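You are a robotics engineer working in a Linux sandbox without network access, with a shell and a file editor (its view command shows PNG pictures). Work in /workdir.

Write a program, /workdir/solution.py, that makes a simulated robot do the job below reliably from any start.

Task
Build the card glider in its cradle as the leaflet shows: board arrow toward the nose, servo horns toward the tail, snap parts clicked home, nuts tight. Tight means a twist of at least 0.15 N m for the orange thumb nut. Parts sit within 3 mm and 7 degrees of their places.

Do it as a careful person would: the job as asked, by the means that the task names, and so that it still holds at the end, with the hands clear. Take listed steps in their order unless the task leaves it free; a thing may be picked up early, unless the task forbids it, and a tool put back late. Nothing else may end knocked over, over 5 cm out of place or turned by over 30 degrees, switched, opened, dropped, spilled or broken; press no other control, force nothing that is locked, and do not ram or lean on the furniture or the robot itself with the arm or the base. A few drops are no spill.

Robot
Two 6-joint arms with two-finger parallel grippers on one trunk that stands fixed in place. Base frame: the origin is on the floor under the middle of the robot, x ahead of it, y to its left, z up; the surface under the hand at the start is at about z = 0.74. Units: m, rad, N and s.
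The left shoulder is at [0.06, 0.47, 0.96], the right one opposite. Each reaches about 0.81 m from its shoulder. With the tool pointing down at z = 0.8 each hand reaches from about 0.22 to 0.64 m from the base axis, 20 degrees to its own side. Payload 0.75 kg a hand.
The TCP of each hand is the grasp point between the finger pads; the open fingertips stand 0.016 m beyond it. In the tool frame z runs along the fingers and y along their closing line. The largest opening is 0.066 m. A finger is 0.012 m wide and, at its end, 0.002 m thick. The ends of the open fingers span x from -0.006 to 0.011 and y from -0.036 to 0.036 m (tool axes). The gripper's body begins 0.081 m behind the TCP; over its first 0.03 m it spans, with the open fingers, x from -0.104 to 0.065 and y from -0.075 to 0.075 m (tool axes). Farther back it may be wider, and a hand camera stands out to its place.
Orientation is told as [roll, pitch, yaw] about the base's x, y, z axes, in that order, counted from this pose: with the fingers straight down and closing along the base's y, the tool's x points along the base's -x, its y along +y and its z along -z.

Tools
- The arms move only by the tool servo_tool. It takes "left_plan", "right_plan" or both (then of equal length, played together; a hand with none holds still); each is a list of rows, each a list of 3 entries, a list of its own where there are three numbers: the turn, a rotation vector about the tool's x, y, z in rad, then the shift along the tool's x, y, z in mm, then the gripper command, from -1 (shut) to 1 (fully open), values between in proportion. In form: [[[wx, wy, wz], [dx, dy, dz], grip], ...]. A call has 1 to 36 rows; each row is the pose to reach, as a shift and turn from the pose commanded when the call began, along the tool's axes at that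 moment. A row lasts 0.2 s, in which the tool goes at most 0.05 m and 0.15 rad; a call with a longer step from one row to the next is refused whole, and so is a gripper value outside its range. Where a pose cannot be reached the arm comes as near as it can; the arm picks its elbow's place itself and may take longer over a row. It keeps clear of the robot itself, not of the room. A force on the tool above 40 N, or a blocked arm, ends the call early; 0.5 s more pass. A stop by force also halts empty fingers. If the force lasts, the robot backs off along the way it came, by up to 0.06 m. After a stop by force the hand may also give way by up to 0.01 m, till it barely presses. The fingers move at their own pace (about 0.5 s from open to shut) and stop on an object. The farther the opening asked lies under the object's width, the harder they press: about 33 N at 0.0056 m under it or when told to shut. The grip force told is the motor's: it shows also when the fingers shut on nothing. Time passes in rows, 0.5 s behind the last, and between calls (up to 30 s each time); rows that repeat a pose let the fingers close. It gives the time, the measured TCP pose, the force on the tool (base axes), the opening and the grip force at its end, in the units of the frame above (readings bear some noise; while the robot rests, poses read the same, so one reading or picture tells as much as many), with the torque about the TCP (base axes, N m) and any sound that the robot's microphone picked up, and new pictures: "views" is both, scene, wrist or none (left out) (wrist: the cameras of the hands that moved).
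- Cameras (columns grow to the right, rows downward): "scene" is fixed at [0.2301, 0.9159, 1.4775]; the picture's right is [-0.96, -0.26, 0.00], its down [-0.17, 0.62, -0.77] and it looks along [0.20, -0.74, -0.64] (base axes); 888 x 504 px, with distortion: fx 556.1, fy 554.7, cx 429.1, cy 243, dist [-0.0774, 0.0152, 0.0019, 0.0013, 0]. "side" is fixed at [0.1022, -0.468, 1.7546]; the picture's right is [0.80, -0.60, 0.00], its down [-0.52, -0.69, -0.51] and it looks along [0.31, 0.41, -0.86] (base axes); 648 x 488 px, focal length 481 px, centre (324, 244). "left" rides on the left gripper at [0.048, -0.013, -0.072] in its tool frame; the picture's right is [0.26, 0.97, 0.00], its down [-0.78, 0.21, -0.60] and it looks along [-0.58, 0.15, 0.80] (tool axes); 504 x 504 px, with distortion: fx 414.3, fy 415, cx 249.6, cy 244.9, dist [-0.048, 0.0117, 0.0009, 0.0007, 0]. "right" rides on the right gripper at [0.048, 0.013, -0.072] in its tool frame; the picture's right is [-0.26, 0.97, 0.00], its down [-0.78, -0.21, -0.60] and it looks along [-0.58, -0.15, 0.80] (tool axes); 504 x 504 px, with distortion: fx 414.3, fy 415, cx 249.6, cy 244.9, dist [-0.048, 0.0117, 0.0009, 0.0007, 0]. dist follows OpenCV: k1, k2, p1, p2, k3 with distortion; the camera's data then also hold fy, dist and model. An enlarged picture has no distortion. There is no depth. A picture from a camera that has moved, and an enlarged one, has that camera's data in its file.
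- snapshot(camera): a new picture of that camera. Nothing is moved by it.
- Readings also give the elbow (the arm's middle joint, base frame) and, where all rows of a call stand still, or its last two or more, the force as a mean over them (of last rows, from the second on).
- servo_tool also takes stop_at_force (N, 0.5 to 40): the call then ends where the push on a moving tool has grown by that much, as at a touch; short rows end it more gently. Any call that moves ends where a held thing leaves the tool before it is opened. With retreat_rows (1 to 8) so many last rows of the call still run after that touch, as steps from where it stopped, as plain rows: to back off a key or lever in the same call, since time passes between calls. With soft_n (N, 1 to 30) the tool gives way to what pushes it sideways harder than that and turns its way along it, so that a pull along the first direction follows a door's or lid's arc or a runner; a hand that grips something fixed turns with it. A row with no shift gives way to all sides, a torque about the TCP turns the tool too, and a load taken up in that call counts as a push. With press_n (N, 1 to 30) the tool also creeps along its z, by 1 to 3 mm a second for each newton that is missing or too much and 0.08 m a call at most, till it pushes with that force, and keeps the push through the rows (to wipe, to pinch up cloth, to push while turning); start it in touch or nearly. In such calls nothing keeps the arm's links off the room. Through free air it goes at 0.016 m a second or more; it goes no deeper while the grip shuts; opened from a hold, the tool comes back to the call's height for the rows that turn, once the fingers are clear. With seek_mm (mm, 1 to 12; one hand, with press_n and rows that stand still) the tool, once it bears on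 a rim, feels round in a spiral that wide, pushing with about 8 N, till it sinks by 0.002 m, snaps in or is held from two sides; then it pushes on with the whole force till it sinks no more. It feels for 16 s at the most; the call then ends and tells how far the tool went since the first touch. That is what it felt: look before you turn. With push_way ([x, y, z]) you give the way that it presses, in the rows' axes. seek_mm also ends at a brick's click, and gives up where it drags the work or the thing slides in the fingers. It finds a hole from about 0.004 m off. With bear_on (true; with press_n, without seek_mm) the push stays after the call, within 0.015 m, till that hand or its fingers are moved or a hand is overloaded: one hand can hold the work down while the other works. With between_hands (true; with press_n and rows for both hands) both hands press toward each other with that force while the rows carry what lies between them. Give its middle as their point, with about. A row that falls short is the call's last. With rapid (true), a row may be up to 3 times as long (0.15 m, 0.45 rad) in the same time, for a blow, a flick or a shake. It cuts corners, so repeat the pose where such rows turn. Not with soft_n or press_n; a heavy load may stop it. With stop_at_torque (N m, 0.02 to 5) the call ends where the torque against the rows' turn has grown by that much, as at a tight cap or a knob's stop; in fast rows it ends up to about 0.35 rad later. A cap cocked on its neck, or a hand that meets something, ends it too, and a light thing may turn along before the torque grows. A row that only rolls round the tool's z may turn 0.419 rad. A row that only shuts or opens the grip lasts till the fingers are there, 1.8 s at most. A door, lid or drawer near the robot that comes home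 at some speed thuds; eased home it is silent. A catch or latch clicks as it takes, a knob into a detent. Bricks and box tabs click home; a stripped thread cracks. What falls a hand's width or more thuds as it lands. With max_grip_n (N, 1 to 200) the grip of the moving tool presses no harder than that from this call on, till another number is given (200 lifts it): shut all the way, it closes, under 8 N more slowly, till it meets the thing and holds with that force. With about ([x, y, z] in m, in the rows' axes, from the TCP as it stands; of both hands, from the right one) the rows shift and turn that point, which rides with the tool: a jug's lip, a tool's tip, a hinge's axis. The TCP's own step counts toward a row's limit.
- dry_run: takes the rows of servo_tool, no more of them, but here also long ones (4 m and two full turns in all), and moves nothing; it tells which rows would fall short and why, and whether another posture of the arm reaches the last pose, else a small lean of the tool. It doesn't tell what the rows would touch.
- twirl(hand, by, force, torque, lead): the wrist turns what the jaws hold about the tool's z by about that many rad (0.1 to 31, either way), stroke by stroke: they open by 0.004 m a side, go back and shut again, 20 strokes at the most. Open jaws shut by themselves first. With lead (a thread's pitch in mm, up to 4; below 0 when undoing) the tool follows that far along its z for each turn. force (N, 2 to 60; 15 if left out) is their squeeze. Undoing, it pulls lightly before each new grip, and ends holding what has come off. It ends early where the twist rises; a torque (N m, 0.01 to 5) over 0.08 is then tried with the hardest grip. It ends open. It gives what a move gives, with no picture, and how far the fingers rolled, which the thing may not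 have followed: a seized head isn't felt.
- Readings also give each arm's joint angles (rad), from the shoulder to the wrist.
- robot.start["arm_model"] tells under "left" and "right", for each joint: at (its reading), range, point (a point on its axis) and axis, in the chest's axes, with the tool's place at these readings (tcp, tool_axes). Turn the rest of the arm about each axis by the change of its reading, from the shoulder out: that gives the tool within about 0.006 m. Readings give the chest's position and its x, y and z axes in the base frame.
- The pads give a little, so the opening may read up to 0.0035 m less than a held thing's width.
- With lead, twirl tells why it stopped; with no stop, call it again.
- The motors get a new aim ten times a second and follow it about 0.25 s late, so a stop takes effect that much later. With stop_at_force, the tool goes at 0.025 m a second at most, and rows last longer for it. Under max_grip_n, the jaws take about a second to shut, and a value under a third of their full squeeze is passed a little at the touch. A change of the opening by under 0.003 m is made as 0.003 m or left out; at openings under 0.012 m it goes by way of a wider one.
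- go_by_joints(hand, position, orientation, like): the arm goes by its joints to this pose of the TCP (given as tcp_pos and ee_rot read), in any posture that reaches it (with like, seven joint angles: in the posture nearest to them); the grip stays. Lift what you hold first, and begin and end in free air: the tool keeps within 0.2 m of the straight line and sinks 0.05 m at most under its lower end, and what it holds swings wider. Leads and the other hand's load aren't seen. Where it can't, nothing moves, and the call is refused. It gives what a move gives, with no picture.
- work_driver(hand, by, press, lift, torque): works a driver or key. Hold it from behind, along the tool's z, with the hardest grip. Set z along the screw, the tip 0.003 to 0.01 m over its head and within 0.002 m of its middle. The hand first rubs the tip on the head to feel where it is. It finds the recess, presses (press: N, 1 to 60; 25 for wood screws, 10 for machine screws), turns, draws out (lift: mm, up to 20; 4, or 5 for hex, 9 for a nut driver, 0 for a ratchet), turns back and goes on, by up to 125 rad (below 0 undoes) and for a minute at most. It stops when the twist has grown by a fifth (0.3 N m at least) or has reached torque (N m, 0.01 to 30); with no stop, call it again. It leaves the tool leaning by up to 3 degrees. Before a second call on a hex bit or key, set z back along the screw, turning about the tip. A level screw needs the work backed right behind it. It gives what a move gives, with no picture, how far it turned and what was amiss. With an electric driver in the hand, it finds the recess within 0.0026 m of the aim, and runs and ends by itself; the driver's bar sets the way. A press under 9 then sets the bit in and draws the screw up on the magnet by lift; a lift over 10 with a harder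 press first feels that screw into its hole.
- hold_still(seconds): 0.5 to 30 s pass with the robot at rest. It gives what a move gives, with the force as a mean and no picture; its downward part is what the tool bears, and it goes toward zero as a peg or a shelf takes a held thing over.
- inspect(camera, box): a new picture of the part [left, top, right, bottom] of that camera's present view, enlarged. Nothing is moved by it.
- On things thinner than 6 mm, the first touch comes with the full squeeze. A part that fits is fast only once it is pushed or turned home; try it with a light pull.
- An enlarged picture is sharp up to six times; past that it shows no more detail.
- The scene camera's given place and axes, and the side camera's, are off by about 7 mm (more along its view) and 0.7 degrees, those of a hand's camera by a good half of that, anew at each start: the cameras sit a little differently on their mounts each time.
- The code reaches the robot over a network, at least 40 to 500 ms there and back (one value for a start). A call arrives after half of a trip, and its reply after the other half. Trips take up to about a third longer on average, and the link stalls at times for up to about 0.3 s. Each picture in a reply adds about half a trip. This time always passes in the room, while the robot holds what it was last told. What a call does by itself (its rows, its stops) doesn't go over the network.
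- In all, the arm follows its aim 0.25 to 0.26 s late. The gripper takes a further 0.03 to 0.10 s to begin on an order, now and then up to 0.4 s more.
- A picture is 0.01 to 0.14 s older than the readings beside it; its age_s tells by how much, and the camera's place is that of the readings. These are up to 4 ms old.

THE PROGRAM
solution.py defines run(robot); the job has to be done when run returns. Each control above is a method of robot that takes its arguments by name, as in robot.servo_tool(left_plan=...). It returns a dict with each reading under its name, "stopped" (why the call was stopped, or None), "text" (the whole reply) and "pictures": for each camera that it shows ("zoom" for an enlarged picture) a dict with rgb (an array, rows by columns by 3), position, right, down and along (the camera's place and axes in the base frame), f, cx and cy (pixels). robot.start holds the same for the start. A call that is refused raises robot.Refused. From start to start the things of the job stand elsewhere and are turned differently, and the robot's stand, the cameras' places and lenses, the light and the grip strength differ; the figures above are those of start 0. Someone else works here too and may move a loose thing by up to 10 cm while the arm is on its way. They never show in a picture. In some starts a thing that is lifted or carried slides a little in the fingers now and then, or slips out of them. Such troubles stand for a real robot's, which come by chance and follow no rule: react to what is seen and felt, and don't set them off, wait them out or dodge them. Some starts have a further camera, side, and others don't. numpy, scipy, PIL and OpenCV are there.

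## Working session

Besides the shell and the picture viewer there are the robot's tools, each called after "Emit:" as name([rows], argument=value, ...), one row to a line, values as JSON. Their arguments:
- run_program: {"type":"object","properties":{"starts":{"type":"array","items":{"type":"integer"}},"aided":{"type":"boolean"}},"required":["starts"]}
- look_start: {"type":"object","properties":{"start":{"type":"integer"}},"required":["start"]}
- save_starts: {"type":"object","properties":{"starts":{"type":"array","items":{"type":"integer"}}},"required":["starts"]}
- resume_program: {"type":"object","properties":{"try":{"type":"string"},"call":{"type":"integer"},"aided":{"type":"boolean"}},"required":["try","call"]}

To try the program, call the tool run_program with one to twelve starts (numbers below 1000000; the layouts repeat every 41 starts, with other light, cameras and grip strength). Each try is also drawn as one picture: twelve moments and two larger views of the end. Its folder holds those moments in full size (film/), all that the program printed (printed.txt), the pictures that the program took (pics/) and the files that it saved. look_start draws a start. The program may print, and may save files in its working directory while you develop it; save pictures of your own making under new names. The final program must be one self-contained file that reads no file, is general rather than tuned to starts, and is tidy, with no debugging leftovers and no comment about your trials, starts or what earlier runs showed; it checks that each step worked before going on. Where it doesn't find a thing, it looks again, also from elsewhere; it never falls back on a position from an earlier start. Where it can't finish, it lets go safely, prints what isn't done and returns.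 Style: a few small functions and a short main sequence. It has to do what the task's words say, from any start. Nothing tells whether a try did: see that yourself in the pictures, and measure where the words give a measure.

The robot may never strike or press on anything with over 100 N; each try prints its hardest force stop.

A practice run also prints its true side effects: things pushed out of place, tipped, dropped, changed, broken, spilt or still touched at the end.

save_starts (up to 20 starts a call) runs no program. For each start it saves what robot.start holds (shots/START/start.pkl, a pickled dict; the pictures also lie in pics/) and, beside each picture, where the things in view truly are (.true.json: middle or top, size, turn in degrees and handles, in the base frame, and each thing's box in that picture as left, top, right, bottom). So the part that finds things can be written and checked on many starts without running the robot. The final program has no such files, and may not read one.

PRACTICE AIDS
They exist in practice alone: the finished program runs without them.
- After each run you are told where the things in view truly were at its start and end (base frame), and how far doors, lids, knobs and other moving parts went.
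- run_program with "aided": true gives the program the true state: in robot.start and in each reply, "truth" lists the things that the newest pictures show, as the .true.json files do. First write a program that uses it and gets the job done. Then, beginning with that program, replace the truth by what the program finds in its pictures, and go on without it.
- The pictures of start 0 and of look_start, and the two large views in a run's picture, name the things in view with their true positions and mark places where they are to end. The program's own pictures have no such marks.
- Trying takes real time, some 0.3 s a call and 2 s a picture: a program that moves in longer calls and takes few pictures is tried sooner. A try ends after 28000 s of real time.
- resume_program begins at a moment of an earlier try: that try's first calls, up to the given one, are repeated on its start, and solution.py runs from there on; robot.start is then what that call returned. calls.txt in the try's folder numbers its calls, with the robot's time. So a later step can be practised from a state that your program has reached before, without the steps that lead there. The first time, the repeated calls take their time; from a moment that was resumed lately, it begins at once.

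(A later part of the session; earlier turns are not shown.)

```bash
cd /workdir && cat src/06_bench.py src/07_move.py
```

```text
# ---------------------------------------------------------------- what lies on the bench

# For each kind: how many there are, the colour that gives it away, and the rolls at which it usually lies.
KINDS = {
    'receiver': (1, 'red', (0,)), 'battery': (1, 'blue', (0,)), 'nose': (1, 'orange', (0,)),
    'fin': (1, 'orange', (97.4, -97.4, 0)), 'nut': (2, 'orange', (0,)), 'boom': (1, 'white', (0, 90, -90)),
    'left wing': (1, 'white', (0,)), 'right wing': (1, 'white', (0,)), 'tailplane': (1, 'white', (0,)),
    'board': (1, 'white', (0,)), 'servo': (4, 'white', (0,)), 'hatch': (1, 'black', (0,))}
SYMMETRY = {'receiver': 2, 'battery': 2, 'hatch': 2, 'nut': 18}
TABLE_AREA = np.array([(190, -580), (850, 700)])
SURE = 0.65


def twins(kind, where):
    """The poses that a part cannot be told apart in."""
    count = SYMMETRY.get(kind, 1)
    return [where @ spin(z=2 * np.pi * i / count) for i in range(count)]


def lying(shape, place, yaw, rest=np.eye(4), floor=TABLE_Z):
    """The pose of a shape on a level floor, with its centre of mass over `place`."""
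    where = spin(z=yaw) @ rest @ shift(*-shape.balance)
    return shift(*place[:2], floor - carry(where, shape.corners)[:, 2].min()) @ where


def usual_rests(kind):
    return [spin(x=roll * DEG) for roll in KINDS[kind][2]]


@lru_cache(None)
def all_rests(kind):
    """The turns at which a part lies firmly on a table, upright first."""
    shape, rests = SHAPES[kind], [np.eye(4)]
    tips = [spin(z=heading * DEG) @ spin(x=12 * DEG) @ spin(z=-heading * DEG) for heading in range(0, 360, 45)]
    for down in np.unique(ConvexHull(shape.corners).equations[:, :3].round(4), axis=0):
        rest = spin(*unit(np.cross(down, (0, 0, -1)) + (1e-6, 0, 0)) * np.arccos(-down[2]))
        if (all(twin[2, :3] @ other[2, :3] < 0.96 for twin in twins(kind, rest) for other in rests)
                and all(shape.poise(tip @ rest) > shape.poise(rest) for tip in tips)):
            rests.append(rest)
    return rests


def level_doubt(shape, where, mm, degrees):
    """A spread along and about the room's axes, through the shape's middle."""
    return doubt(mm, degrees, pose(shape.middle, where[:3, :3].T))


class Part:
    def __init__(self, kind, where, score=1.0):
        self.kind, self.shape, self.where, self.score = kind, SHAPES[kind], where, score

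    @property
    def middle(self):
        return carry(self.where, self.shape.middle)


class Bench:
    """The arms and all that is known to be on the table; fitted parts are kept in the cradle's frame."""

    def __init__(self, robot):
        self.robot, self.calibration = robot, Calibration()
        self.arms = [Arm(robot, side, self.calibration) for side in ('left', 'right')]
        self.loose, self.fitted, self.leaflet, self.cradle_found = [], [], None, False

    @property
    def cradle(self):
        return self.calibration.cradle()

    def fixtures(self):
        return ([(PLATFORM, np.eye(4))] + [(HULL, self.cradle), (STAND, self.cradle)] * self.cradle_found
                + [(LEAFLET, self.leaflet)] * (self.leaflet is not None))

    def missing(self):
        """The kinds of which not all parts are accounted for."""
        known = [part.kind for part in self.loose + self.fitted + [arm.held for arm in self.arms] if part]
        return [kind for kind in KINDS if known.count(kind) < KINDS[kind][0]]

    def things(self, *but):
        return (self.fixtures() + [(part.shape, self.cradle @ part.where) for part in self.fitted if part not in but]
                + [(part.shape, part.where) for part in self.loose if part not in but])

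    def around(self, picture, *but):
        """All that may hide something in this picture, but for the parts or shapes named."""
        arm = picture.arm
        held = [(arm.held.shape, picture.tool @ arm.in_hand)] if arm.held and arm.held not in but else []
        return picture.hand + held + [thing for thing in self.things(*but) if thing[0] not in but]


def sight_fingers(picture):
    """Learns from the open fingers how the camera sits on the hand."""
    arm = picture.arm
    spread = arm.calibration.doubt(lambda: inv(arm.mount()))
    fit = Fit(picture, picture.fingers, picture.tool, spread, [], (50, 16, 6))
    log('fingers', arm.side, fit.score, fit.count, gap(picture.tool, fit.where))  #D
    seen = inv(picture.where) @ fit.where
    return fit.score > 0.45 and arm.calibration.learn(lambda: inv(arm.mount()), seen, fit.spread + doubt(0.25, 0.2))


def sight_cradle(bench, picture):
    """Finds the cradle in a picture and learns from it; gives its pose as this picture has it, or None."""
    def predict():
        return inv(picture.arm.camera_at(picture.joints)) @ bench.cradle

    spread = bench.calibration.doubt(predict) + doubt(1.0, 0.3)
    others = bench.around(picture, HULL, STAND, SHAPES['hatch'])
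    if np.trace(spread[:3, :3]) < 6 ** 2:
        fit = Fit(picture, CRADLE, bench.cradle, spread, others, (20, 8, 4))
    else:
        guesses = [bench.cradle @ spin(z=yaw * DEG) for yaw in range(-12, 13, 4)]
        fit = best_fit(Fit(picture, CRADLE, where, doubt((6, 6, 12), 2.5), others, (30, 12, 6, 4))
                       for _, where in matches(picture, CRADLE, guesses, 200, picture.depths(picture.hand))[:4])
    seen = inv(picture.where) @ fit.where
    log('cradle', picture.arm.side, fit.score, fit.count, gap(bench.cradle, fit.where), 'prior', np.sqrt(np.trace(spread[:3, :3])))  #D
    show(picture, [(CRADLE, fit.where)], others, 'cradle')  #D
    if fit.score < 0.48 or fit.count < 60:
        log('  cradle not taken')  #D
        return None
    bench.cradle_found |= bench.calibration.learn(predict, seen, fit.spread + doubt(0.6, 0.15))
    picture.locate()
    return picture.where @ seen


def sight_leaflet(bench, picture):
    others = bench.around(picture, LEAFLET)
    guesses = [shift(640, 60, TABLE_Z) @ spin(z=yaw * DEG) for yaw in range(-15, 16, 5)]
    fit = best_fit(Fit(picture, LEAFLET, where, doubt((12, 12, 1), (0.3, 0.3, 3)), others, (30, 12, 5))
                   for _, where in matches(picture, LEAFLET, guesses, 200, picture.depths(picture.hand))[:3])
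    log('leaflet', fit.score, fit.count, gap(np.eye(4), fit.where))  #D
    show(picture, [(LEAFLET, fit.where)], others, 'leaflet')  #D
    if fit.score > 0.6:
        bench.leaflet = fit.where


@lru_cache(None)
def key_patch(kind):
    """The middle of what has the kind's telling colour, and about the area that it shows."""
    corners = np.vstack(SHAPES[kind].by_colour[KINDS[kind][1]])
    return (corners.min(0) + corners.max(0)) / 2, ConvexHull(corners).area / 4


def blobs(picture, colour, clear):
    """The patches of a colour over the table: their middles in the picture and their areas in square mm."""
    _, _, stats, middles = cv2.connectedComponentsWithStats(np.uint8((picture.likeness[COLOUR[colour]] > 0.5) & clear))
    for middle, pixels in zip(middles[1:], stats[1:, cv2.CC_STAT_AREA]):
        place = picture.on_level(middle, TABLE_Z + 10)
        if pixels > 15 and (TABLE_AREA[0] < place[:2]).all() and (place[:2] < TABLE_AREA[1]).all():
            yield middle, pixels * (norm(place - picture.eye) / picture.focal[0]) ** 2


def lyings(kind, rests, step=20):
    """The poses of a part on the table, over the origin, for these rests and every `step` degrees of yaw."""
    return [lying(SHAPES[kind], (0, 0), yaw * DEG, rest) for rest in rests
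            for yaw in range(0, 360 // SYMMETRY.get(kind, 1) if abs(rest[2, 2]) > 0.9 else 360, step)]


def poses_at(picture, kind, rests, point, pixel, rise=0.0):
    """The ways in which a part may lie, `rise` above the table, with one of its points at this pixel."""
    for where in lyings(kind, rests):
        place = carry(where, point)
        yield pose(picture.on_level(pixel, place[2] + rise) - place) @ where


def best_part(picture, kind, guesses, others, depths, reach=8, lean=1):
    """The part that the most promising of these guessed poses turn out to show; it may lean by `lean` degrees."""
    shape, parts = SHAPES[kind], []
    found = matches(picture, shape, guesses, reach, depths)
    for score, where in found[:3]:
        if score > max(0.3, 0.8 * found[0][0]):
            fit = Fit(picture, shape, where, level_doubt(shape, where, (3, 3, 1.5 + lean / 2), (lean, lean, 7)), others)
            parts.append(Part(kind, fit.where, np.sqrt(fit.score * match(picture, shape, fit.where, 0, depths)[0])))
    return surest(parts + [Part(kind, np.eye(4), 0.0)])


def surest(parts):
    return max(parts, key=lambda part: part.score)


def sight_parts(bench, picture):
    """Adds the loose parts that a picture shows lying as usual."""
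    for colour in ('red', 'blue', 'orange', 'white', 'black'):
        sure = [part for part in bench.loose if part.score > SURE]
        others = bench.around(picture, *(part for part in bench.loose if part not in sure))
        depths = picture.depths(others)
        for pixel, area in blobs(picture, colour, depths >= FAR):
            kinds = [kind for kind in KINDS if KINDS[kind][1] == colour and 0.25 < area / key_patch(kind)[1] < 2.5
                     and sum(part.kind == kind for part in sure + bench.fitted) < KINDS[kind][0]]
            parts = [best_part(picture, kind, poses_at(picture, kind, usual_rests(kind), key_patch(kind)[0], pixel), others, depths)
                     for kind in kinds]
            log('  blob', colour, pixel, area, [(part.kind, round(float(part.score), 2)) for part in parts]) if parts else None  #D
            if parts:
                take_in(bench, surest(parts))
    show(picture, [(part.shape, part.where) for part in bench.loose], picture.hand + bench.fixtures(), 'parts')  #D


def sight_strays(bench, picture):
    """Adds missing parts that a picture shows lying any way up, also on top of other things."""
    others = bench.around(picture)
    (distances, colours), depths = picture.expected(others), picture.depths(others)
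    for kind in bench.missing():
        shape, colour = SHAPES[kind], KINDS[kind][1]
        alike = [COLOUR[name] for name in ('white', 'paper', 'silver')] if colour == 'white' else COLOUR[colour]
        unexplained = cv2.dilate(np.uint8(np.isin(colours, alike)), np.ones((9, 9))) == 0
        for pixel, area in blobs(picture, colour, unexplained):
            if 0.15 < area / key_patch(kind)[1] < 3:
                distance = distances[int(pixel[1]), int(pixel[0])]
                rise = max(0, picture.eye[2] + distance * picture.rays(pixel)[2] - TABLE_Z)
                part = surest(best_part(picture, kind, poses_at(picture, kind, all_rests(kind), key_patch(kind)[0], pixel, floor),
                                        others, depths, 15, 8) for floor in {0, rise * (rise < 80)})
                log('  stray', kind, pixel, area, rise, part.score)  #D
                take_in(bench, part)
    show(picture, [(part.shape, part.where) for part in bench.loose], picture.hand + bench.fixtures(), 'strays')  #D


def take_in(bench, new):
    """Keeps a sighted part, unless a surer one lies in its place."""
    rivals = [part for part in bench.loose if clearance([(part.shape, part.where)], carry(new.where, new.shape.points)).min() < -2
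              or norm(part.middle - new.middle) < 12]
    if new.score > max([0.5] + [part.score for part in rivals]):
        bench.loose = [part for part in bench.loose if part not in rivals] + [new]
        kin = sorted((part for part in bench.loose if part.kind == new.kind), key=lambda part: -part.score)
        spare = kin[KINDS[new.kind][0] - sum(part.kind == new.kind for part in bench.fitted):]
        bench.loose = [part for part in bench.loose if part not in spare]


# ---------------------------------------------------------------- getting about


def hand_room(things, tool, opening):
    """By how much (mm) the hand stays clear of the things and the table, beyond the room that it should keep."""
    points, margins = hand_points(round(opening))
    points = carry(tool, points)
    return (np.minimum(clearance(things, points), points[:, 2] - TABLE_Z) - margins).min()


def arm_room(things, arm, joints):
    """The same for the hand, the forearm and what is held."""
    tool = arm.tool_at(joints)
    elbow = (pose(arm.shoulder) @ spin(z=joints[0]) @ spin(y=joints[1] + ELBOW_OFFSET) @ shift(z=UPPER_ARM))[:3, 3]
    forearm = np.linspace(elbow, carry(tool, (0, 0, -HAND)), 10)
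    rooms = [hand_room(things, tool, arm.opening), clearance(things[1:] or things, forearm).min() - 50]
    if arm.held:
        points = carry(tool @ arm.in_hand, arm.held.shape.points)
        rooms.append(min(clearance(things, points).min(), points[:, 2].min() - TABLE_Z))
    return min(rooms)


def way_out(things, arm, joints, length):
    """The joint angles this far off, about upward or back along the fingers, that the roomiest straight way leads to."""
    tool = arm.tool_at(joints)
    slanted = [turn((0, 0, heading * DEG)) @ (slope, 0, 1) for slope in (0.35, 1) for heading in range(0, 360, 45)]
    goals = [pose(length * way) @ tool for way in unit(np.array([(0, 0, 1), -tool[:3, 2], *slanted]))]

    def tightness(end):
        return sum(np.exp(-arm_room(things, arm, between) / 6) for between in np.linspace(joints, end, 6)[1:])

    return min((arm.joints_for(goal) for goal in goals if arm.strain(goal) < np.inf), key=tightness, default=joints)


def raised(arm, joints, rise):
    wrist = carry(forward(arm.shoulder, joints), (0, 0, -HAND)) - arm.shoulder
    angle = min(rise / norm(wrist[:2]), joints[1] - JOINT_LOW[1])
    return np.clip(joints + (0, -angle, 0, 0, angle, 0), np.minimum(joints, JOINT_LOW), np.maximum(joints, JOINT_HIGH))


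def travel(bench, arm, goal):
    """Takes a hand to a goal, with the other one out of its way."""
    for other in bench.arms:
        if other is not arm and not other.parked:
            park(bench, other)
    arm.parked = False
    swing(bench, arm, arm.joints_for(goal))


def swing(bench, arm, goal):
    """Brings the hand into the open, lifts it as far as needed, swings it over, and lowers it to these joint angles."""
    things, paths = bench.things(), []
    start, end = (joints if arm_room(things, arm, joints) > 15 else way_out(things, arm, joints, 50) for joints in (arm.joints, goal))
    hub = arm.joints_for(shift(330, 330 * arm.sign, 1000) @ DOWN)
    hub[5] = (start[5] + end[5]) / 2
    wanted = min(arm_room(things, arm, start) - 2, arm_room(things, arm, end) - 2, 20)
    for by_hub, rise in [(False, 0), (False, 35), (False, 70), (False, 120), (True, 40), (True, 120), (False, 220), (True, 220)]:
        path = [start, raised(arm, start, rise), *[hub] * by_hub, raised(arm, end, rise), end]
        room = min(arm_room(things, arm, joints) for a, b in zip(path, path[1:])
                   for joints in np.linspace(a, b, int(abs((b - a) * (30, 30, 30, 12, 12, 8)).max()) + 2))
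        paths.append((room, [arm.joints, *path, goal]))
        if room > wanted:
            break
    room, path = max(paths, key=lambda entry: entry[0])
    log('swing', arm.side, by_hub, rise, 'room', room, 'wanted', wanted, 'out', start is not arm.joints, end is not goal)  #D
    if room < min(wanted, 2):
        raise Trouble(f'no clear way for the {arm.side} arm')
    arm.follow([b for a, b in zip(path, path[1:]) if norm(b - a) > 0.001] or [goal])


def park(bench, arm):
    swing(bench, arm, arm.joints_for(shift(300, 520 * arm.sign, 1000) @ DOWN))
    arm.parked = True


def nearest_arm(bench, point):
    return min(bench.arms, key=lambda arm: norm(point - arm.shoulder))


def view(bench, arm, target, distance, side=0.0, roll=0.0, high=0.0):
    """Takes a picture of a point from about this far and from `side` degrees off the arm's own direction,
    with the point `high` degrees above the picture's middle."""
    poses, things = [], bench.things()
    heading = np.arctan2(*(np.array(target) - arm.shoulder)[1::-1])
    for aside, slant, scale in itertools.product((0, 20, -20, 45, -45), (10, 20, 30, 40, 50), (1, 1.25)):
        aimed = pose(target) @ spin(z=heading + (side + aside) * DEG) @ spin(y=-slant * DEG) @ DOWN @ spin(z=(90 + roll) * DEG)
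        tool = aimed @ shift(z=-distance * scale) @ spin(x=-high * DEG) @ inv(arm.mount())
        poses.append((arm.strain(tool) + abs(aside) / 40 + slant / 20 + 6 * (scale - 1), tool))
    for cost, tool in sorted(poses, key=lambda entry: entry[0]):
        if cost < np.inf and arm_room(things, arm, arm.joints_for(tool)) > 30:
            travel(bench, arm, tool)
            return arm.look()
    raise Trouble(f'no view for the {arm.side} arm')


def calibrate(bench, arm):
    """Looks at the cradle from several sides, which tells where it stands and where the arm truly is."""
    seen, knows_camera = 0, False
    for distance, side, roll in [(380, 0, 0), (300, 30, 50), (260, -20, -70), (330, 0, 130), (340, -30, 20), (280, 20, -30)]:
        picture = view(bench, arm, carry(bench.cradle, (-20, 0, 30)), distance, side * arm.sign, roll * arm.sign)
        knows_camera = knows_camera or sight_fingers(picture)
        picture.locate()
        seen += sight_cradle(bench, picture) is not None
        if seen and bench.leaflet is None:
            sight_leaflet(bench, view(bench, arm, (660, 60, 800), 480, 35 * arm.sign))
        if seen == 4 and knows_camera:
            return
    raise Trouble(f'the {arm.side} hand camera does not make out the cradle')


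def survey(bench, arm, side=0.0):
    """Looks over the arm's half of the table for loose parts; gives the pictures."""
    pictures = []
    for x, y in [(310, 70), (560, 100), (620, 310), (620, 530), (340, 530), (340, 300)]:
        pictures.append(view(bench, arm, (x, (y if arm.sign > 0 else 20 - 0.88 * y), TABLE_Z), 400, side))
        sight_parts(bench, pictures[-1])
    return pictures
```

```bash
cd /workdir && cat src/08_plan.py
```

```text
# ---------------------------------------------------------------- choosing how to take a part

# The middle between the pads, the axis along which they close, the width there, how far the fingertips reach
# beyond the middle, and whether the hold suits fitting.
WING_HOLDS = [((0, 0, 6), 'x', 60, 3.5, True), ((0, 0, 7.5), 'y', 28, 3, False)]
HOLDS = {
    'board': [((0, 0, 6.5), 'x', 40, 3.5, True), *[((0, y, 6.5), 'x', 40, 3.5, False) for y in (17, -17)],
              *[((x, 0, 7), 'y', 48, 3.5, False) for x in (17.5, -17.5)]],
    'receiver': [((0, 0, 13.5), 'x', 20, 5, True), ((0, 0, 13.5), 'y', 34, 5, True),
                 *[((0, y, 15), 'x', 20, 3.5, False) for y in (12, -12)]],
    'battery': [((0, 0, 14), 'x', 30, 5, True), ((0, 0, 14), 'y', 60, 5, True),
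                *[((0, y, 14), 'x', 30, 5, False) for y in (18, -18)]],
    'boom': [((66, 0, 13), 'y', 28, 5, True), *[((x, 0, 13), 'y', 28, 5, False) for x in (20, -35)],
             *[((x, y, 11), 'z', 22, 4.5, False) for x in (5, -25, 45) for y in (9, -9)]],
    'servo': [((2, 0, 25), 'y', 13, 3.5, True), ((2, 0, 15), 'y', 13, 4, False), ((0, 0, 20), 'x', 38, 4, False)],
    'tailplane': [((0, 0, 7.5), 'y', 22, 3, True), ((0, 0, 6), 'x', 44, 3.5, True)],
    'fin': [((0, 0, 8), 'y', 18, 4, True), ((0, 0, 7.5), 'x', 44, 4, True), *[((0, y, 7), 'z', 14, 2.5, False) for y in (6, -6)]],
    'left wing': WING_HOLDS, 'right wing': WING_HOLDS,
    'nut': [((0, 0, 12), 'y', 24, 4, True)],
    'hatch': [((0, 0, 15), 'y', 12, 5, True), ((0, 0, 15), 'x', 44, 5, True)],
    'nose': [((-16, 0, 12), 'y', 56, 5, True), ((0, 0, 8), 'x', 59, 4.5, False)]}
CLOSING = {'x': spin(z=np.pi / 2), 'y': np.eye(4), 'z': spin(x=np.pi / 2)}
STAND_OFF, COST_OF_A_CARRY = 70, 7
# A hand may also come at a part turned or tilted by these angles; the fingers square the part up as they shut.
SKEWS = np.array(list(itertools.product((0, 12, -12, 24, -24), (0, 13, -13)))) * DEG
SKEW_COSTS = SKEWS.any(1) + ((SKEWS / (0.25, 0.2)) ** 2).sum(1)


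class Grasp:
    """A way to hold a part: `tool` is the tool's pose in the part's frame, `skewed` are its poses for the SKEWS."""

    def __init__(self, hold, flip, lean):
        middle, axis, self.width, depth, self.fits = hold
        face = np.pi / 2 * np.round(lean / (91 * DEG))
        hand = spin(y=lean - face) @ spin(z=flip) @ DOWN @ shift(z=depth - 3 * abs(np.sin(2 * lean))) @ inv(TIP)
        self.skewed = shift(*middle) @ CLOSING[axis] @ spin(y=face) @ [spin(z=yaw) @ spin(x=tilt) for yaw, tilt in SKEWS] @ hand
        self.tool, self.spans = self.skewed[0], self.width / np.cos(SKEWS[:, 0]) + abs(np.tan(SKEWS)) @ (22, 10)


@lru_cache(None)
def grasps(kind):
    return list(itertools.starmap(Grasp, itertools.product(HOLDS[kind], (0, np.pi), np.arange(-180, 180, 7.5) * DEG)))


def efforts(arm, tools):
    """The price of each tool pose, from the arm's strain, the lean, and whether it has been tried in vain."""
    prices, lean = np.full(len(tools), np.inf, np.float32), np.arccos(np.clip(-tools[:, 2, 2], -1, 1)) / DEG
    fair = lean < 62
    prices[fair] = arm.strain(tools[fair]) + (lean[fair] / 35) ** 2 + (tools[fair, 2, 1] / 0.6) ** 2
    for tried in arm.tried:
        prices += 4 * ((norm(tools[:, :3, 3] - tried[:3, 3], axis=1) < 12) & ((tools * tried)[:, :3, :3].sum((1, 2)) > 2.9))
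    return prices


def squint(arm, tools, target):
    """The price of having a target off the middle of the hand camera's view."""
    cameras = tools @ arm.mount()
    return 3 * (1 - (unit(target - cameras[:, :3, 3]) * cameras[:, :3, 2]).sum(1))


def crowding(room):
    return np.where(room < -1.5, np.inf, 1.5 * (1 - np.minimum(room, 1)) ** 2)


class Relief:
    """A coarse map of how high things stand on the table, for a first guess at the hand's room."""

    def __init__(self, things):
        heights = np.full((128, 160), TABLE_Z, np.float32)
        for shape, where in things:
            points = carry(where, shape.points)
            np.maximum.at(heights, self.cells(points), points[:, 2])
        self.heights = cv2.dilate(heights, np.ones((3, 3)))

    @staticmethod
    def cells(points):
        return np.clip(points[..., 0] // 10, 0, 127).astype(int), np.clip(points[..., 1] // 10 + 80, 0, 159).astype(int)

    def room(self, tools):
        points = tools[:, :3, :3] @ HAND_BODY.outline[::3].T + tools[:, :3, 3:]
        margins = 0.8 + 0.07 * (TIP[2, 3] - HAND_BODY.corners[:, 2])
        over_table = (tools[:, 2, :3] @ HAND_BODY.corners.T + tools[:, 2, 3:] - TABLE_Z - margins).min(1)
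        return np.minimum(over_table, (points[:, 2] - self.heights[self.cells(points.swapaxes(1, 2))]).min(1) - 8)


class Station:
    """A hand on a part where it takes the part up (with a `skew` number), stands it on the table or seats it."""

    def __init__(self, things, arm, grasp, where, price=0.0, skew=None, seating=False):
        self.things, self.arm, self.grasp, self.where, self.tool = things, arm, grasp, where, where @ grasp.skewed[skew or 0]
        self.above = shift(z=45) @ self.tool if seating else self.tool @ shift(z=-STAND_OFF)
        room, self.opening, needed = -np.inf, WIDEST, 1.0 if skew is None else 2.5
        for side in (needed + 0.6, 4.5, 7) if arm.strain(self.above) < np.inf else ():
            opening = min(grasp.spans[skew or 0] + 2 * side, WIDEST)
            wider = min(self.room(opening), (opening - grasp.spans[skew or 0]) / 2 - needed, 1)
            if wider < max(room, -1.5):
                break
            room, self.opening = wider, opening
        self.cost = price + crowding(room)

    def room(self, opening):
        room = np.inf
        for share in (0, 0.2, 0.5):
            if room > -1.5:
                room = min(room, hand_room(self.things, pose(share * (self.above - self.tool)[:3, 3]) @ self.tool, opening))
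        return room


def best_taking(things, arm, grasp, where, prices):
    """The cheapest station for taking a part up with a grasp, given the prices of its skews."""
    best = None
    for skew in np.argsort(prices):
        if best is None or prices[skew] < best.cost:
            station = Station(things, arm, grasp, where, prices[skew], skew)
            best = station if best is None or station.cost < best.cost else best
    return best


def ways_to_release(kind, rests):
    """The turns at which a part may be let go: upright, at these rests, or tilted toward them so far that it
    just falls upright."""
    turns = [np.eye(4)]
    for rest in rests:
        if rest[2, 2] < 0.7:
            axis = unit(np.cross(rest[2, :3], (0, 0, 1))) * DEG
            tipping = np.argmax(np.diff([SHAPES[kind].poise(spin(*angle * axis)) for angle in range(90)]) < 0)
            turns += [rest, spin(*7.5 * axis), spin(*min(tipping - 10, 43) * axis)]
    return turns


def fallen(shape, where):
    """The pose in which a part comes to lie when it is let go on the table in one of these ways."""
    righting = unit(np.cross(where[:3, 2], (0, 0, 1))) * np.arccos(np.clip(where[2, 2], -1, 1)) * (where[2, 2] > 0.7)
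    return lying(shape, carry(where, shape.balance), 0, pose(axes=turn(righting) @ where[:3, :3]))


def free_spots(bench, part, rests):
    """Poses at which a part may be let go on free table, at places that lie well apart."""
    things = bench.things(part) + [(shadow(STEPS), bench.cradle)]
    places = np.array(list(itertools.product(range(250, 620, 20), range(-440, 560, 20), [TABLE_Z + 5])))
    room, chosen, spots = clearance(things, places), [], []
    for place in places[np.argsort(-room, kind='stable')[:(room > 28).sum()]]:
        if all(norm(place - other) > 70 for other in chosen):
            chosen.append(place)
    for rest, yaw in itertools.product(ways_to_release(part.kind, rests), range(0, 180 if part.kind in SYMMETRY else 360, 30)):
        where = lying(part.shape, (0, 0), yaw * DEG, rest)
        points = carry(where, part.shape.outline)[None] + np.array(chosen)[:, None] * (1, 1, 0)
        room = clearance(things, points.reshape(-1, 3)).reshape(len(chosen), -1)
        room = np.min([room, points[..., 0] - 215, 640 - points[..., 1]], axis=(0, 2))
        spots += [shift(*place[:2]) @ where for place in np.array(chosen)[room > 18]]
    return spots


def present_rest(part):
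    rests = [twin for rest in all_rests(part.kind) for twin in twins(part.kind, rest)]
    return max(rests, key=lambda rest: rest[2, :3] @ part.where[2, :3])


def best_route(costs, starts, ends):
    """The cheapest series of (taking, pose, hand) from a start to an end, given costs[taking, pose, hand]."""
    to_go, layers = np.where(ends, 0, np.inf).astype(np.float32), []
    while len(layers) < 4 and COST_OF_A_CARRY * (len(layers) + 1) < min([np.inf] + [total.min() for total, _, _ in layers]):
        leaving = costs[0] + to_go[:, None]
        taking = costs[1] + (leaving.min(0) + COST_OF_A_CARRY)
        to_go = taking.min(1)
        layers.append((to_go[:starts], leaving, taking))
    carries = np.argmin([total.min() for total, _, _ in layers]) + 1
    at, route = layers[carries - 1][0].argmin(), []
    for _, leaving, taking in layers[:carries][::-1] if layers[carries - 1][0][at] < np.inf else ():
        hand = taking[at].argmin()
        route.append((1, at, hand))
        at = leaving[:, hand].argmin()
        route.append((0, at, hand))
    return route


def plan(bench, part, spots=(), seat=None, in_view=None):
    """The stations at which a part is in turn taken and let go on its way to a seat, if need be by way of spots
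    on the table; without a seat, to a spot where it stands upright. Empty if there is no way."""
    things, every = bench.things(part), grasps(part.kind)
    starts, seats = twins(part.kind, part.where), [] if seat is None else twins(part.kind, seat)
    poses = np.array([[*starts, *seats, *spots], [*starts, *seats, *(fallen(part.shape, spot) for spot in spots)]])
    roles = np.repeat(['start', 'seat', 'spot'], [len(starts), len(seats), len(spots)])
    hands, skewed = list(itertools.product(bench.arms, every)), np.array([grasp.skewed for grasp in every])
    distinct, index = np.unique(poses.reshape(-1, 4, 4).round(4), axis=0, return_inverse=True)
    index, relief, known = index.reshape(2, -1), Relief(things), {}
    prices = np.array([np.hstack([efforts(arm, where @ skewed[:, 0]) for arm in bench.arms]) for where in distinct])
    by_skew = [np.hstack([efforts(arm, where @ skewed.reshape(-1, 4, 4)) for arm in bench.arms]).reshape(len(hands), -1)
               + SKEW_COSTS for where in starts]
    prices[index[1, roles == 'start']] = np.min(by_skew, 2)
    for i in index[0, roles == 'seat']:
        prices[i] = 2 * prices[i] + np.hstack([squint(arm, distinct[i] @ skewed[:, 0], in_view) for arm in bench.arms])
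        prices[i, [not grasp.fits for _, grasp in hands]] = np.inf
    useful = np.flatnonzero((prices < np.inf).sum(0) > 1)
    costs, falls = prices[:, useful], np.float32(6 - 6 * (poses[0, :, 2, :3] * poses[1, :, 2, :3]).sum(1))
    for i in np.unique(index[:, roles == 'spot']):
        possible = costs[i] < np.inf
        costs[i, possible] += crowding(relief.room(distinct[i] @ skewed[useful[possible] % len(every), 0]))
    costs = np.array([costs[index[0]] + falls[:, None], costs[index[1]]])
    costs[0, roles == 'start'], costs[1, roles == 'seat'] = np.inf, np.inf
    while len(useful):
        route = best_route(costs, len(starts), roles == 'seat' if seats else (roles == 'spot') & (poses[1, :, 2, 2] > 0.9))
        if all(key in known for key in route):
            return [known[key] for key in route]
        for key in set(route) - set(known):
            taking, i, hand = *key[:2], useful[key[2]]
            price = prices[index[taking, i], hand] + (0 if taking else falls[i])
            known[key] = (best_taking(things, *hands[hand], starts[i], by_skew[i][hand]) if roles[i] == 'start' else
                          Station(things, *hands[hand], poses[taking, i], price, 0 if taking else None, roles[i] == 'seat'))
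            costs[key] = known[key].cost
    return []


def total_cost(stations):
    return sum(station.cost + COST_OF_A_CARRY / 2 for station in stations) or np.inf


def plan_to_seat(bench, part, seat, in_view):
    """Goes straight to the seat where that is easy, else by way of the table."""
    direct = plan(bench, part, (), seat, in_view)
    if total_cost(direct) < 2 * COST_OF_A_CARRY + 2:
        return direct
    stations = plan(bench, part, free_spots(bench, part, [present_rest(part)]), seat, in_view)
    if not stations and part.where[2, 2] < 0.8:
        return plan(bench, part, free_spots(bench, part, all_rests(part.kind)), seat, in_view)
    return stations
```

```bash
cd /workdir && cat src/09_work.py
```

```text
# ---------------------------------------------------------------- taking parts up and putting them down


# Half the size of the lettering that alone tells the top of a plain box, and the rolls that leave its outline the same.
LETTERING = {'receiver': ((3, 13), (0, 90, -90, 180)), 'battery': ((7, 18), (0, 180))}


def sight_again(bench, picture, part, reach):
    """A new sighting of a loose part near where it is thought to be."""
    others = bench.around(picture, part)
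    found = best_part(picture, part.kind, [part.where], others, picture.depths(others), reach)
    log('again', part.kind, found.score, gap(part.where, found.where))  #D
    show(picture, [(part.shape, found.where)], others, part.kind)  #D
    return found


def lettering(picture, part, where, depths):
    """Above 0 if the picture shows lettering on the top of a box at this pose, below 0 if that face is plain."""
    half = np.array(LETTERING[part.kind][0])
    points = carry(where, np.insert(pixel_grid(-half, half, 0.5).reshape(-1, 2), 2, 2 * part.shape.half[2], axis=1))
    column, row = np.clip(np.rint(picture.pixels(points)).astype(int), 0, picture.size - 1).T
    seen = depths[row, column] > norm(points - picture.eye, axis=1)
    if seen.mean() < 0.6 or unit(picture.eye - points.mean(0)) @ where[:3, 2] < 0.3:
        return 0.0
    low, high = np.percentile(picture.smooth[row, column].min(1)[seen], (15, 92))
    return np.log((high + 10) / (low + 10)) - 0.25


def sight_closely(bench, picture, part):
    """A new sighting of a loose part that tells which way up and round it lies, and whether it leans."""
    kind, shape, others = part.kind, part.shape, bench.around(picture, part)
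    centre, heading = carry(part.where, shape.balance), np.arctan2(part.where[1, 0], part.where[0, 0])
    depths = picture.depths(others)
    likely = [[part.where]] + [[lying(shape, centre, heading + half, rest)] for rest in usual_rests(kind) for half in (0, np.pi)]
    tumbled = [[shift(*centre[:2]) @ where for where in lyings(kind, [rest])] for rest in all_rests(kind)]

    def merit(found):
        usual = max(found.where[2, :3] @ rest[2, :3] for rest in usual_rests(kind))
        return found.score * np.interp(usual, (0.94, 0.99, 0.9995), (0.92, 0.96, 1))

    level = sorted((best_part(picture, kind, guesses, others, depths, 20) for guesses in likely + tumbled), key=merit)
    leaning = [best_part(picture, kind, [found.where], others, depths, 0, 10) for found in level[-4:] if found.score]
    found = max(level + leaning, key=merit)
    if kind in LETTERING and found.score:
        rolled = [found.where @ shift(*shape.middle) @ spin(y=roll * DEG) @ shift(*-shape.middle) for roll in LETTERING[kind][1]]
        log('lettering', np.array([lettering(picture, part, where, depths) for where in rolled]))  #D
        found.where = max(rolled, key=lambda where: lettering(picture, part, where, depths) + 0.01 * where[2, 2])
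    log('closely', kind, found.score, 'level', np.array([f.score for f in level[-4:]]), 'lean', np.array([f.score for f in leaning]), gap(part.where, found.where), 'up', found.where[2, :3], 'truth', truth_error(found, DEV['truth'] or []))  #D
    show(picture, [(shape, found.where)], others, kind)  #D
    return found


def renew(bench, part, found, least):
    """Takes over a new sighting of a loose part, or forgets the part if that is too poor."""
    if found.score < least:
        bench.loose.remove(part)
        raise Trouble(f'the {part.kind} is not where it was')
    part.where = found.where
    return found.score


def inspect(bench, part):
    """Looks from near by at a loose part and at what lies beside it."""
    picture = view(bench, nearest_arm(bench, part.middle), part.middle, 170 + part.shape.radius, high=10)
    if clearance([(CRADLE, bench.cradle)], part.middle[None])[0] < 60:
        sight_cradle(bench, picture)
    part.score = renew(bench, part, sight_closely(bench, picture, part), 0.42)
    for other in bench.loose:
        if other is not part and norm(other.middle - part.middle) < other.shape.radius + 90:
            found = sight_again(bench, picture, other, 8)
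            other.where = found.where if found.score > 0.6 else other.where
    afloat = carry(part.where, part.shape.corners)[:, 2].min() - TABLE_Z
    part.where = shift(z=-afloat * (afloat < 4)) @ part.where


def sight_held(bench, picture):
    """Measures how the held part sits in the fingers; it may have slid or turned in them."""
    arm, others, best = picture.arm, bench.around(picture, picture.arm.held), None
    frame = inv(arm.in_hand) @ TIP
    for mm, degrees, spans in [((1, 0.7, 1), 0.7, (16, 8, 4)), ((4, 0.7, 4), (1, 6, 1), (40, 16, 8, 4)),
                               ((5, 2, 5), (5, 14, 5), (70, 30, 12, 6, 4))]:
        fit = Fit(picture, arm.held.shape, picture.tool @ arm.in_hand, doubt(mm, degrees, frame), others, spans)
        log('held', arm.held.kind, fit.score, fit.count, gap(frame, inv(fit.where) @ picture.tool @ TIP)) if best is None or fit.score > best.score + 0.05 else None  #D
        best = fit if best is None or fit.score > best.score + 0.05 else best
    show(picture, [(arm.held.shape, best.where)], others, 'held')  #D
    if best.score < 0.3:
        raise Trouble(f'the {arm.held.kind} sits badly in the fingers')
    arm.in_hand = inv(picture.tool) @ best.where


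def close_in(arm, goal):
    """Moves the last bit along the fingers to a grasp, keeping to the line."""
    for back in (14, 0):
        stop = goal @ shift(z=-back)
        arm.follow(arm.line(stop), 0.3)
        for _ in range(6):
            miss = apart(stop, arm.tool, TIP[:3, 3])
            log('   close', back, miss, DEV['last'][arm.side + '_force'])  #D
            if miss[2] < -2:
                arm.follow(arm.line(stop), 0.3)
            elif norm(miss[:2]) > 1 or not (back or miss[2] < 1.5 or arm.lift > 7):
                arm.trim(stop, TIP[:3, 3], 0 if back else np.clip(miss[2] - 0.5, 0, 3))
            else:
                break
        if back and norm(miss[:2]) > 4:
            raise Trouble(f'the {arm.side} hand does not get to its place')


def take(bench, part, station):
    """Picks a loose part up, looking at it twice more on the way."""
    arm, grasp, reach = station.arm, station.grasp, inv(part.where) @ station.tool
    arm.tried.append(station.tool)
    arm.grip = WIDEST
    travel(bench, arm, station.above)
    score = renew(bench, part, sight_again(bench, arm.look(), part, 12), 0.33)
    arm.grip = station.opening
    arm.follow(arm.line(part.where @ reach @ shift(z=-28)), 0.5)
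    renew(bench, part, sight_again(bench, arm.look(), part, 4), 0.6 * score)
    close_in(arm, part.where @ reach)
    miss = gap(part.where @ reach, arm.tool)
    arm.set_grip(0, max_grip_n=200)
    log('shut', arm.opening, grasp.width, miss)  #D
    if not -4.5 < arm.opening - grasp.width < 1.5:
        let_go(arm, station.opening, (station.above - station.tool)[:3, 3])
        raise Trouble(f'the fingers missed the {part.kind}')
    arm.held, arm.held_width, arm.grasp = part, arm.opening, grasp
    arm.in_hand = inv(grasp.tool @ nudge(miss * (1, 0, 1, 0, 1, 0)))
    bench.loose.remove(part)
    arm.follow([way_out(bench.things(), arm, arm.joints, 40)], 0.4)
    sight_held(bench, arm.look())


def let_go(arm, opening, away=(0, 0, 45)):
    arm.held = None
    arm.set_grip(opening)
    arm.follow(arm.line(pose(away) @ arm.tool), 0.4)
    arm.grip = WIDEST


def set_down(bench, station):
    """Lowers the held part till it bears on the table, and lets go."""
    arm, part = station.arm, station.arm.held
    travel(bench, arm, shift(z=35) @ station.where @ inv(arm.in_hand))
    goal = station.where @ inv(arm.in_hand)
    arm.follow(arm.line(shift(z=7) @ goal), 0.4)
    for _ in range(16):
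        off = apart(goal, arm.tool, TIP[:3, 3])
        log('   down', off, DEV['last'][arm.side + '_force'])  #D
        if arm.lift > 7 and off[2] < 7 or off[2] < -9:
            break
        arm.trim(goal, TIP[:3, 3], 2.5)
    arm.relax()
    part.where = fallen(part.shape, shift(*off[:2]) @ station.where)
    bench.loose.append(part)
    let_go(arm, station.opening, (station.above - station.tool)[:3, 3])


def put_away(bench, arm):
    """Sets the held part down on the handiest free spot."""
    things, spots = bench.things(), np.array(free_spots(bench, arm.held, [present_rest(arm.held)]))
    tools = spots @ inv(arm.in_hand)
    prices = efforts(arm, tools) + crowding(Relief(things).room(tools)) + norm(tools[:, :3, 3] - arm.tool[:3, 3], axis=1) / 200
    stations = [Station(things, arm, arm.grasp, spots[i], prices[i]) for i in np.argsort(prices)[:12]]
    set_down(bench, min(stations, key=lambda station: station.cost))


# ---------------------------------------------------------------- fitting parts

# For each kind: how far above its seat it meets it, at which x of its own, whether it snaps in, and by how much
# it keeps off the fuselage's wall (along x) on its way down.
JOINS = {
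    'board': (7.3, 0, True, 0), 'receiver': (6.5, 0, False, 0), 'battery': (6.5, 0, False, 0),
    'boom': (14.3, 69.5, True, -3), 'servo': (19, 0, False, 0), 'tailplane': (22, 0, False, 0), 'fin': (12, 0, True, 0),
    'left wing': (22.3, 15, False, 0), 'right wing': (22.3, 15, False, 0), 'nut': (12.3, 0, False, 0),
    'hatch': (5, 0, True, 0), 'nose': (14.3, -14, True, 3)}
NUT_TRAVEL = 7.0


def base_of(bench, seat):
    """What a seat is on, as (shape, pose) pairs in the cradle's frame: the tail so far, or else the fuselage."""
    tail = [(part.shape, part.where) for part in bench.fitted if part.kind in ('boom', 'tailplane')]
    return tail if tail and seat[0, 3] < -100 else [(HULL, np.eye(4))]


def sight_seat(bench, picture, seat):
    """Where a seat is as this picture has it, also if the glider has shifted in its cradle."""
    cradle, base = sight_cradle(bench, picture), base_of(bench, seat)
    cradle = bench.cradle if cradle is None else cradle
    shape, others = joined(base), bench.around(picture, *(shape for shape, _ in base))
    firm, shifted = (Fit(picture, shape, cradle, doubt(mm, degrees, seat), others, spans)
                     for mm, degrees, spans in [(1, 0.5, (20, 8, 4)), (7, 2.5, (70, 30, 12, 6, 4))])
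    log('base', firm.score, firm.count, gap(cradle @ seat, firm.where @ seat), 'shifted', shifted.score, gap(cradle @ seat, shifted.where @ seat))  #D
    fit = shifted if shifted.score > firm.score + 0.12 else firm
    show(picture, [(shape, fit.where)], others, 'base')  #D
    return (fit.where if fit.score > 0.45 and fit.count > 60 else cradle) @ seat


def take_aim(bench, arm, seat):
    """Where the seat is, from a picture that also tells how the part is held."""
    picture = arm.look()
    target = sight_seat(bench, picture, seat)
    sight_held(bench, picture)
    log('OFF', gap(target, picture.tool @ arm.in_hand))  #D
    return target


def lower(arm, goal, point, entry, floor):
    """Lowers the held part to `floor` mm above its seat, feeling about where it bears; gives the height reached."""
    touches, free = 0, 5.2
    for _ in range(50):
        off = apart(goal, arm.tool, point)
        log('   lower', off, 'lead %.0f' % (1000 * (arm.aim - arm.joints)[1]), DEV['last'][arm.side + '_force'])  #D
        if off[2] > entry + 2:
            free = np.clip(arm.lift, free, 7.5)
        bearing, inside = arm.lift > free + 1.3, off[2] < entry - 2.5
        touches += bearing
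        if off[2] < floor + 1.2 or touches > 12 or (bearing and inside and off[2] < floor + 3):
            break
        if bearing and touches % 3 == 0:
            log('   wiggle')  #D
            arm.wiggle(0.001 * touches + 0.002)
        elif bearing:
            arm.trim(goal, point, -1.5 * (arm.lift > free + 3.3))
        elif inside:
            arm.trim(goal, point, np.clip(off[2] - floor, 1.5, 4))
        else:
            steady = norm(off[:2]) < max(0.8, (off[2] - entry - 1) / 2) or off[2] < entry + 1
            arm.trim(goal, point, steady * np.clip((off[2] - entry) / 2, 1.5, 4))
    return off[2]


def snap_home(arm, point):
    """Pushes the part down, harder and harder until it clicks; tells whether it did."""
    for force in (5, 10, 15, 20, 24, 27, 30):
        if arm.snapped or arm.press(point, force)['stopped']:
            break
        log('   push', force, carry(arm.tool, point), DEV['last'][arm.side + '_force'])  #D
    arm.relax()
    return arm.snapped


def put_in(bench, station, seat):
    """Brings the held part to its seat, puts it in and lets go."""
    arm, part = station.arm, station.arm.held
    (entry, mate, snaps, aside), floor = JOINS[part.kind], NUT_TRAVEL * (part.kind == 'nut')
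    arm.tried.append(station.tool)
    travel(bench, arm, shift(z=entry + 25) @ station.where @ shift(x=aside) @ inv(arm.in_hand))
    for _ in range(3):
        target = take_aim(bench, arm, seat)
        arm.follow(arm.line(target @ shift(aside, 0, entry + 6) @ inv(arm.in_hand)), 0.4)
        target, arm.snapped = take_aim(bench, arm, seat), False
        point = carry(arm.in_hand, (mate, 0, 0))
        checkpoint(bench, 'lined up')  #D
        height = lower(arm, target @ inv(arm.in_hand), point, entry, floor)
        log('HEIGHT', part.kind, height)  #D
        if height < entry - 2 and snap_home(arm, point) if snaps else height < max(floor + 3, entry - 8):
            arm.relax()
            return let_go(arm, station.opening)
        take_aim(bench, arm, seat)  #D
        arm.follow(arm.line(target @ shift(0, 0, entry + 4) @ inv(arm.in_hand)), 0.3)
    raise Trouble(f'the {part.kind} does not go into its seat')


def check_seated(bench, arm, part, seat):
    """Looks whether a part that was let go lies in its seat; if not, it counts as loose again."""
    picture = arm.look()
    resting, others = sight_seat(bench, picture, seat) @ shift(z=NUT_TRAVEL * (part.kind == 'nut')), bench.around(picture)
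    home, off = (Fit(picture, part.shape, resting @ shift(z=rise), doubt((0.7, 0.7, mm), degrees), others, spans)
                 for rise, mm, degrees, spans in [(0, 0.7, 1.5, (10, 5)), (6, 6, 4, (40, 16, 8, 5))])
    miss, clicked = gap(resting, off.where), JOINS[part.kind][2]
    log('FINAL', part.kind, home.score, off.score, gap(resting, home.where), miss)  #D
    show(picture, [(part.shape, home.where)], others, 'final')  #D
    if not clicked and max(home.score, off.score) < 0.25:
        raise Trouble(f'the {part.kind} is gone from its seat')
    if not clicked and off.score > home.score + 0.08 and (miss[2] > 2.5 or norm(miss[3:]) > 5 * DEG):
        part.where = off.where
        bench.loose.append(part)
        raise Trouble(f'the {part.kind} is not down in its seat')
    part.where = seat
    bench.fitted.append(part)
```

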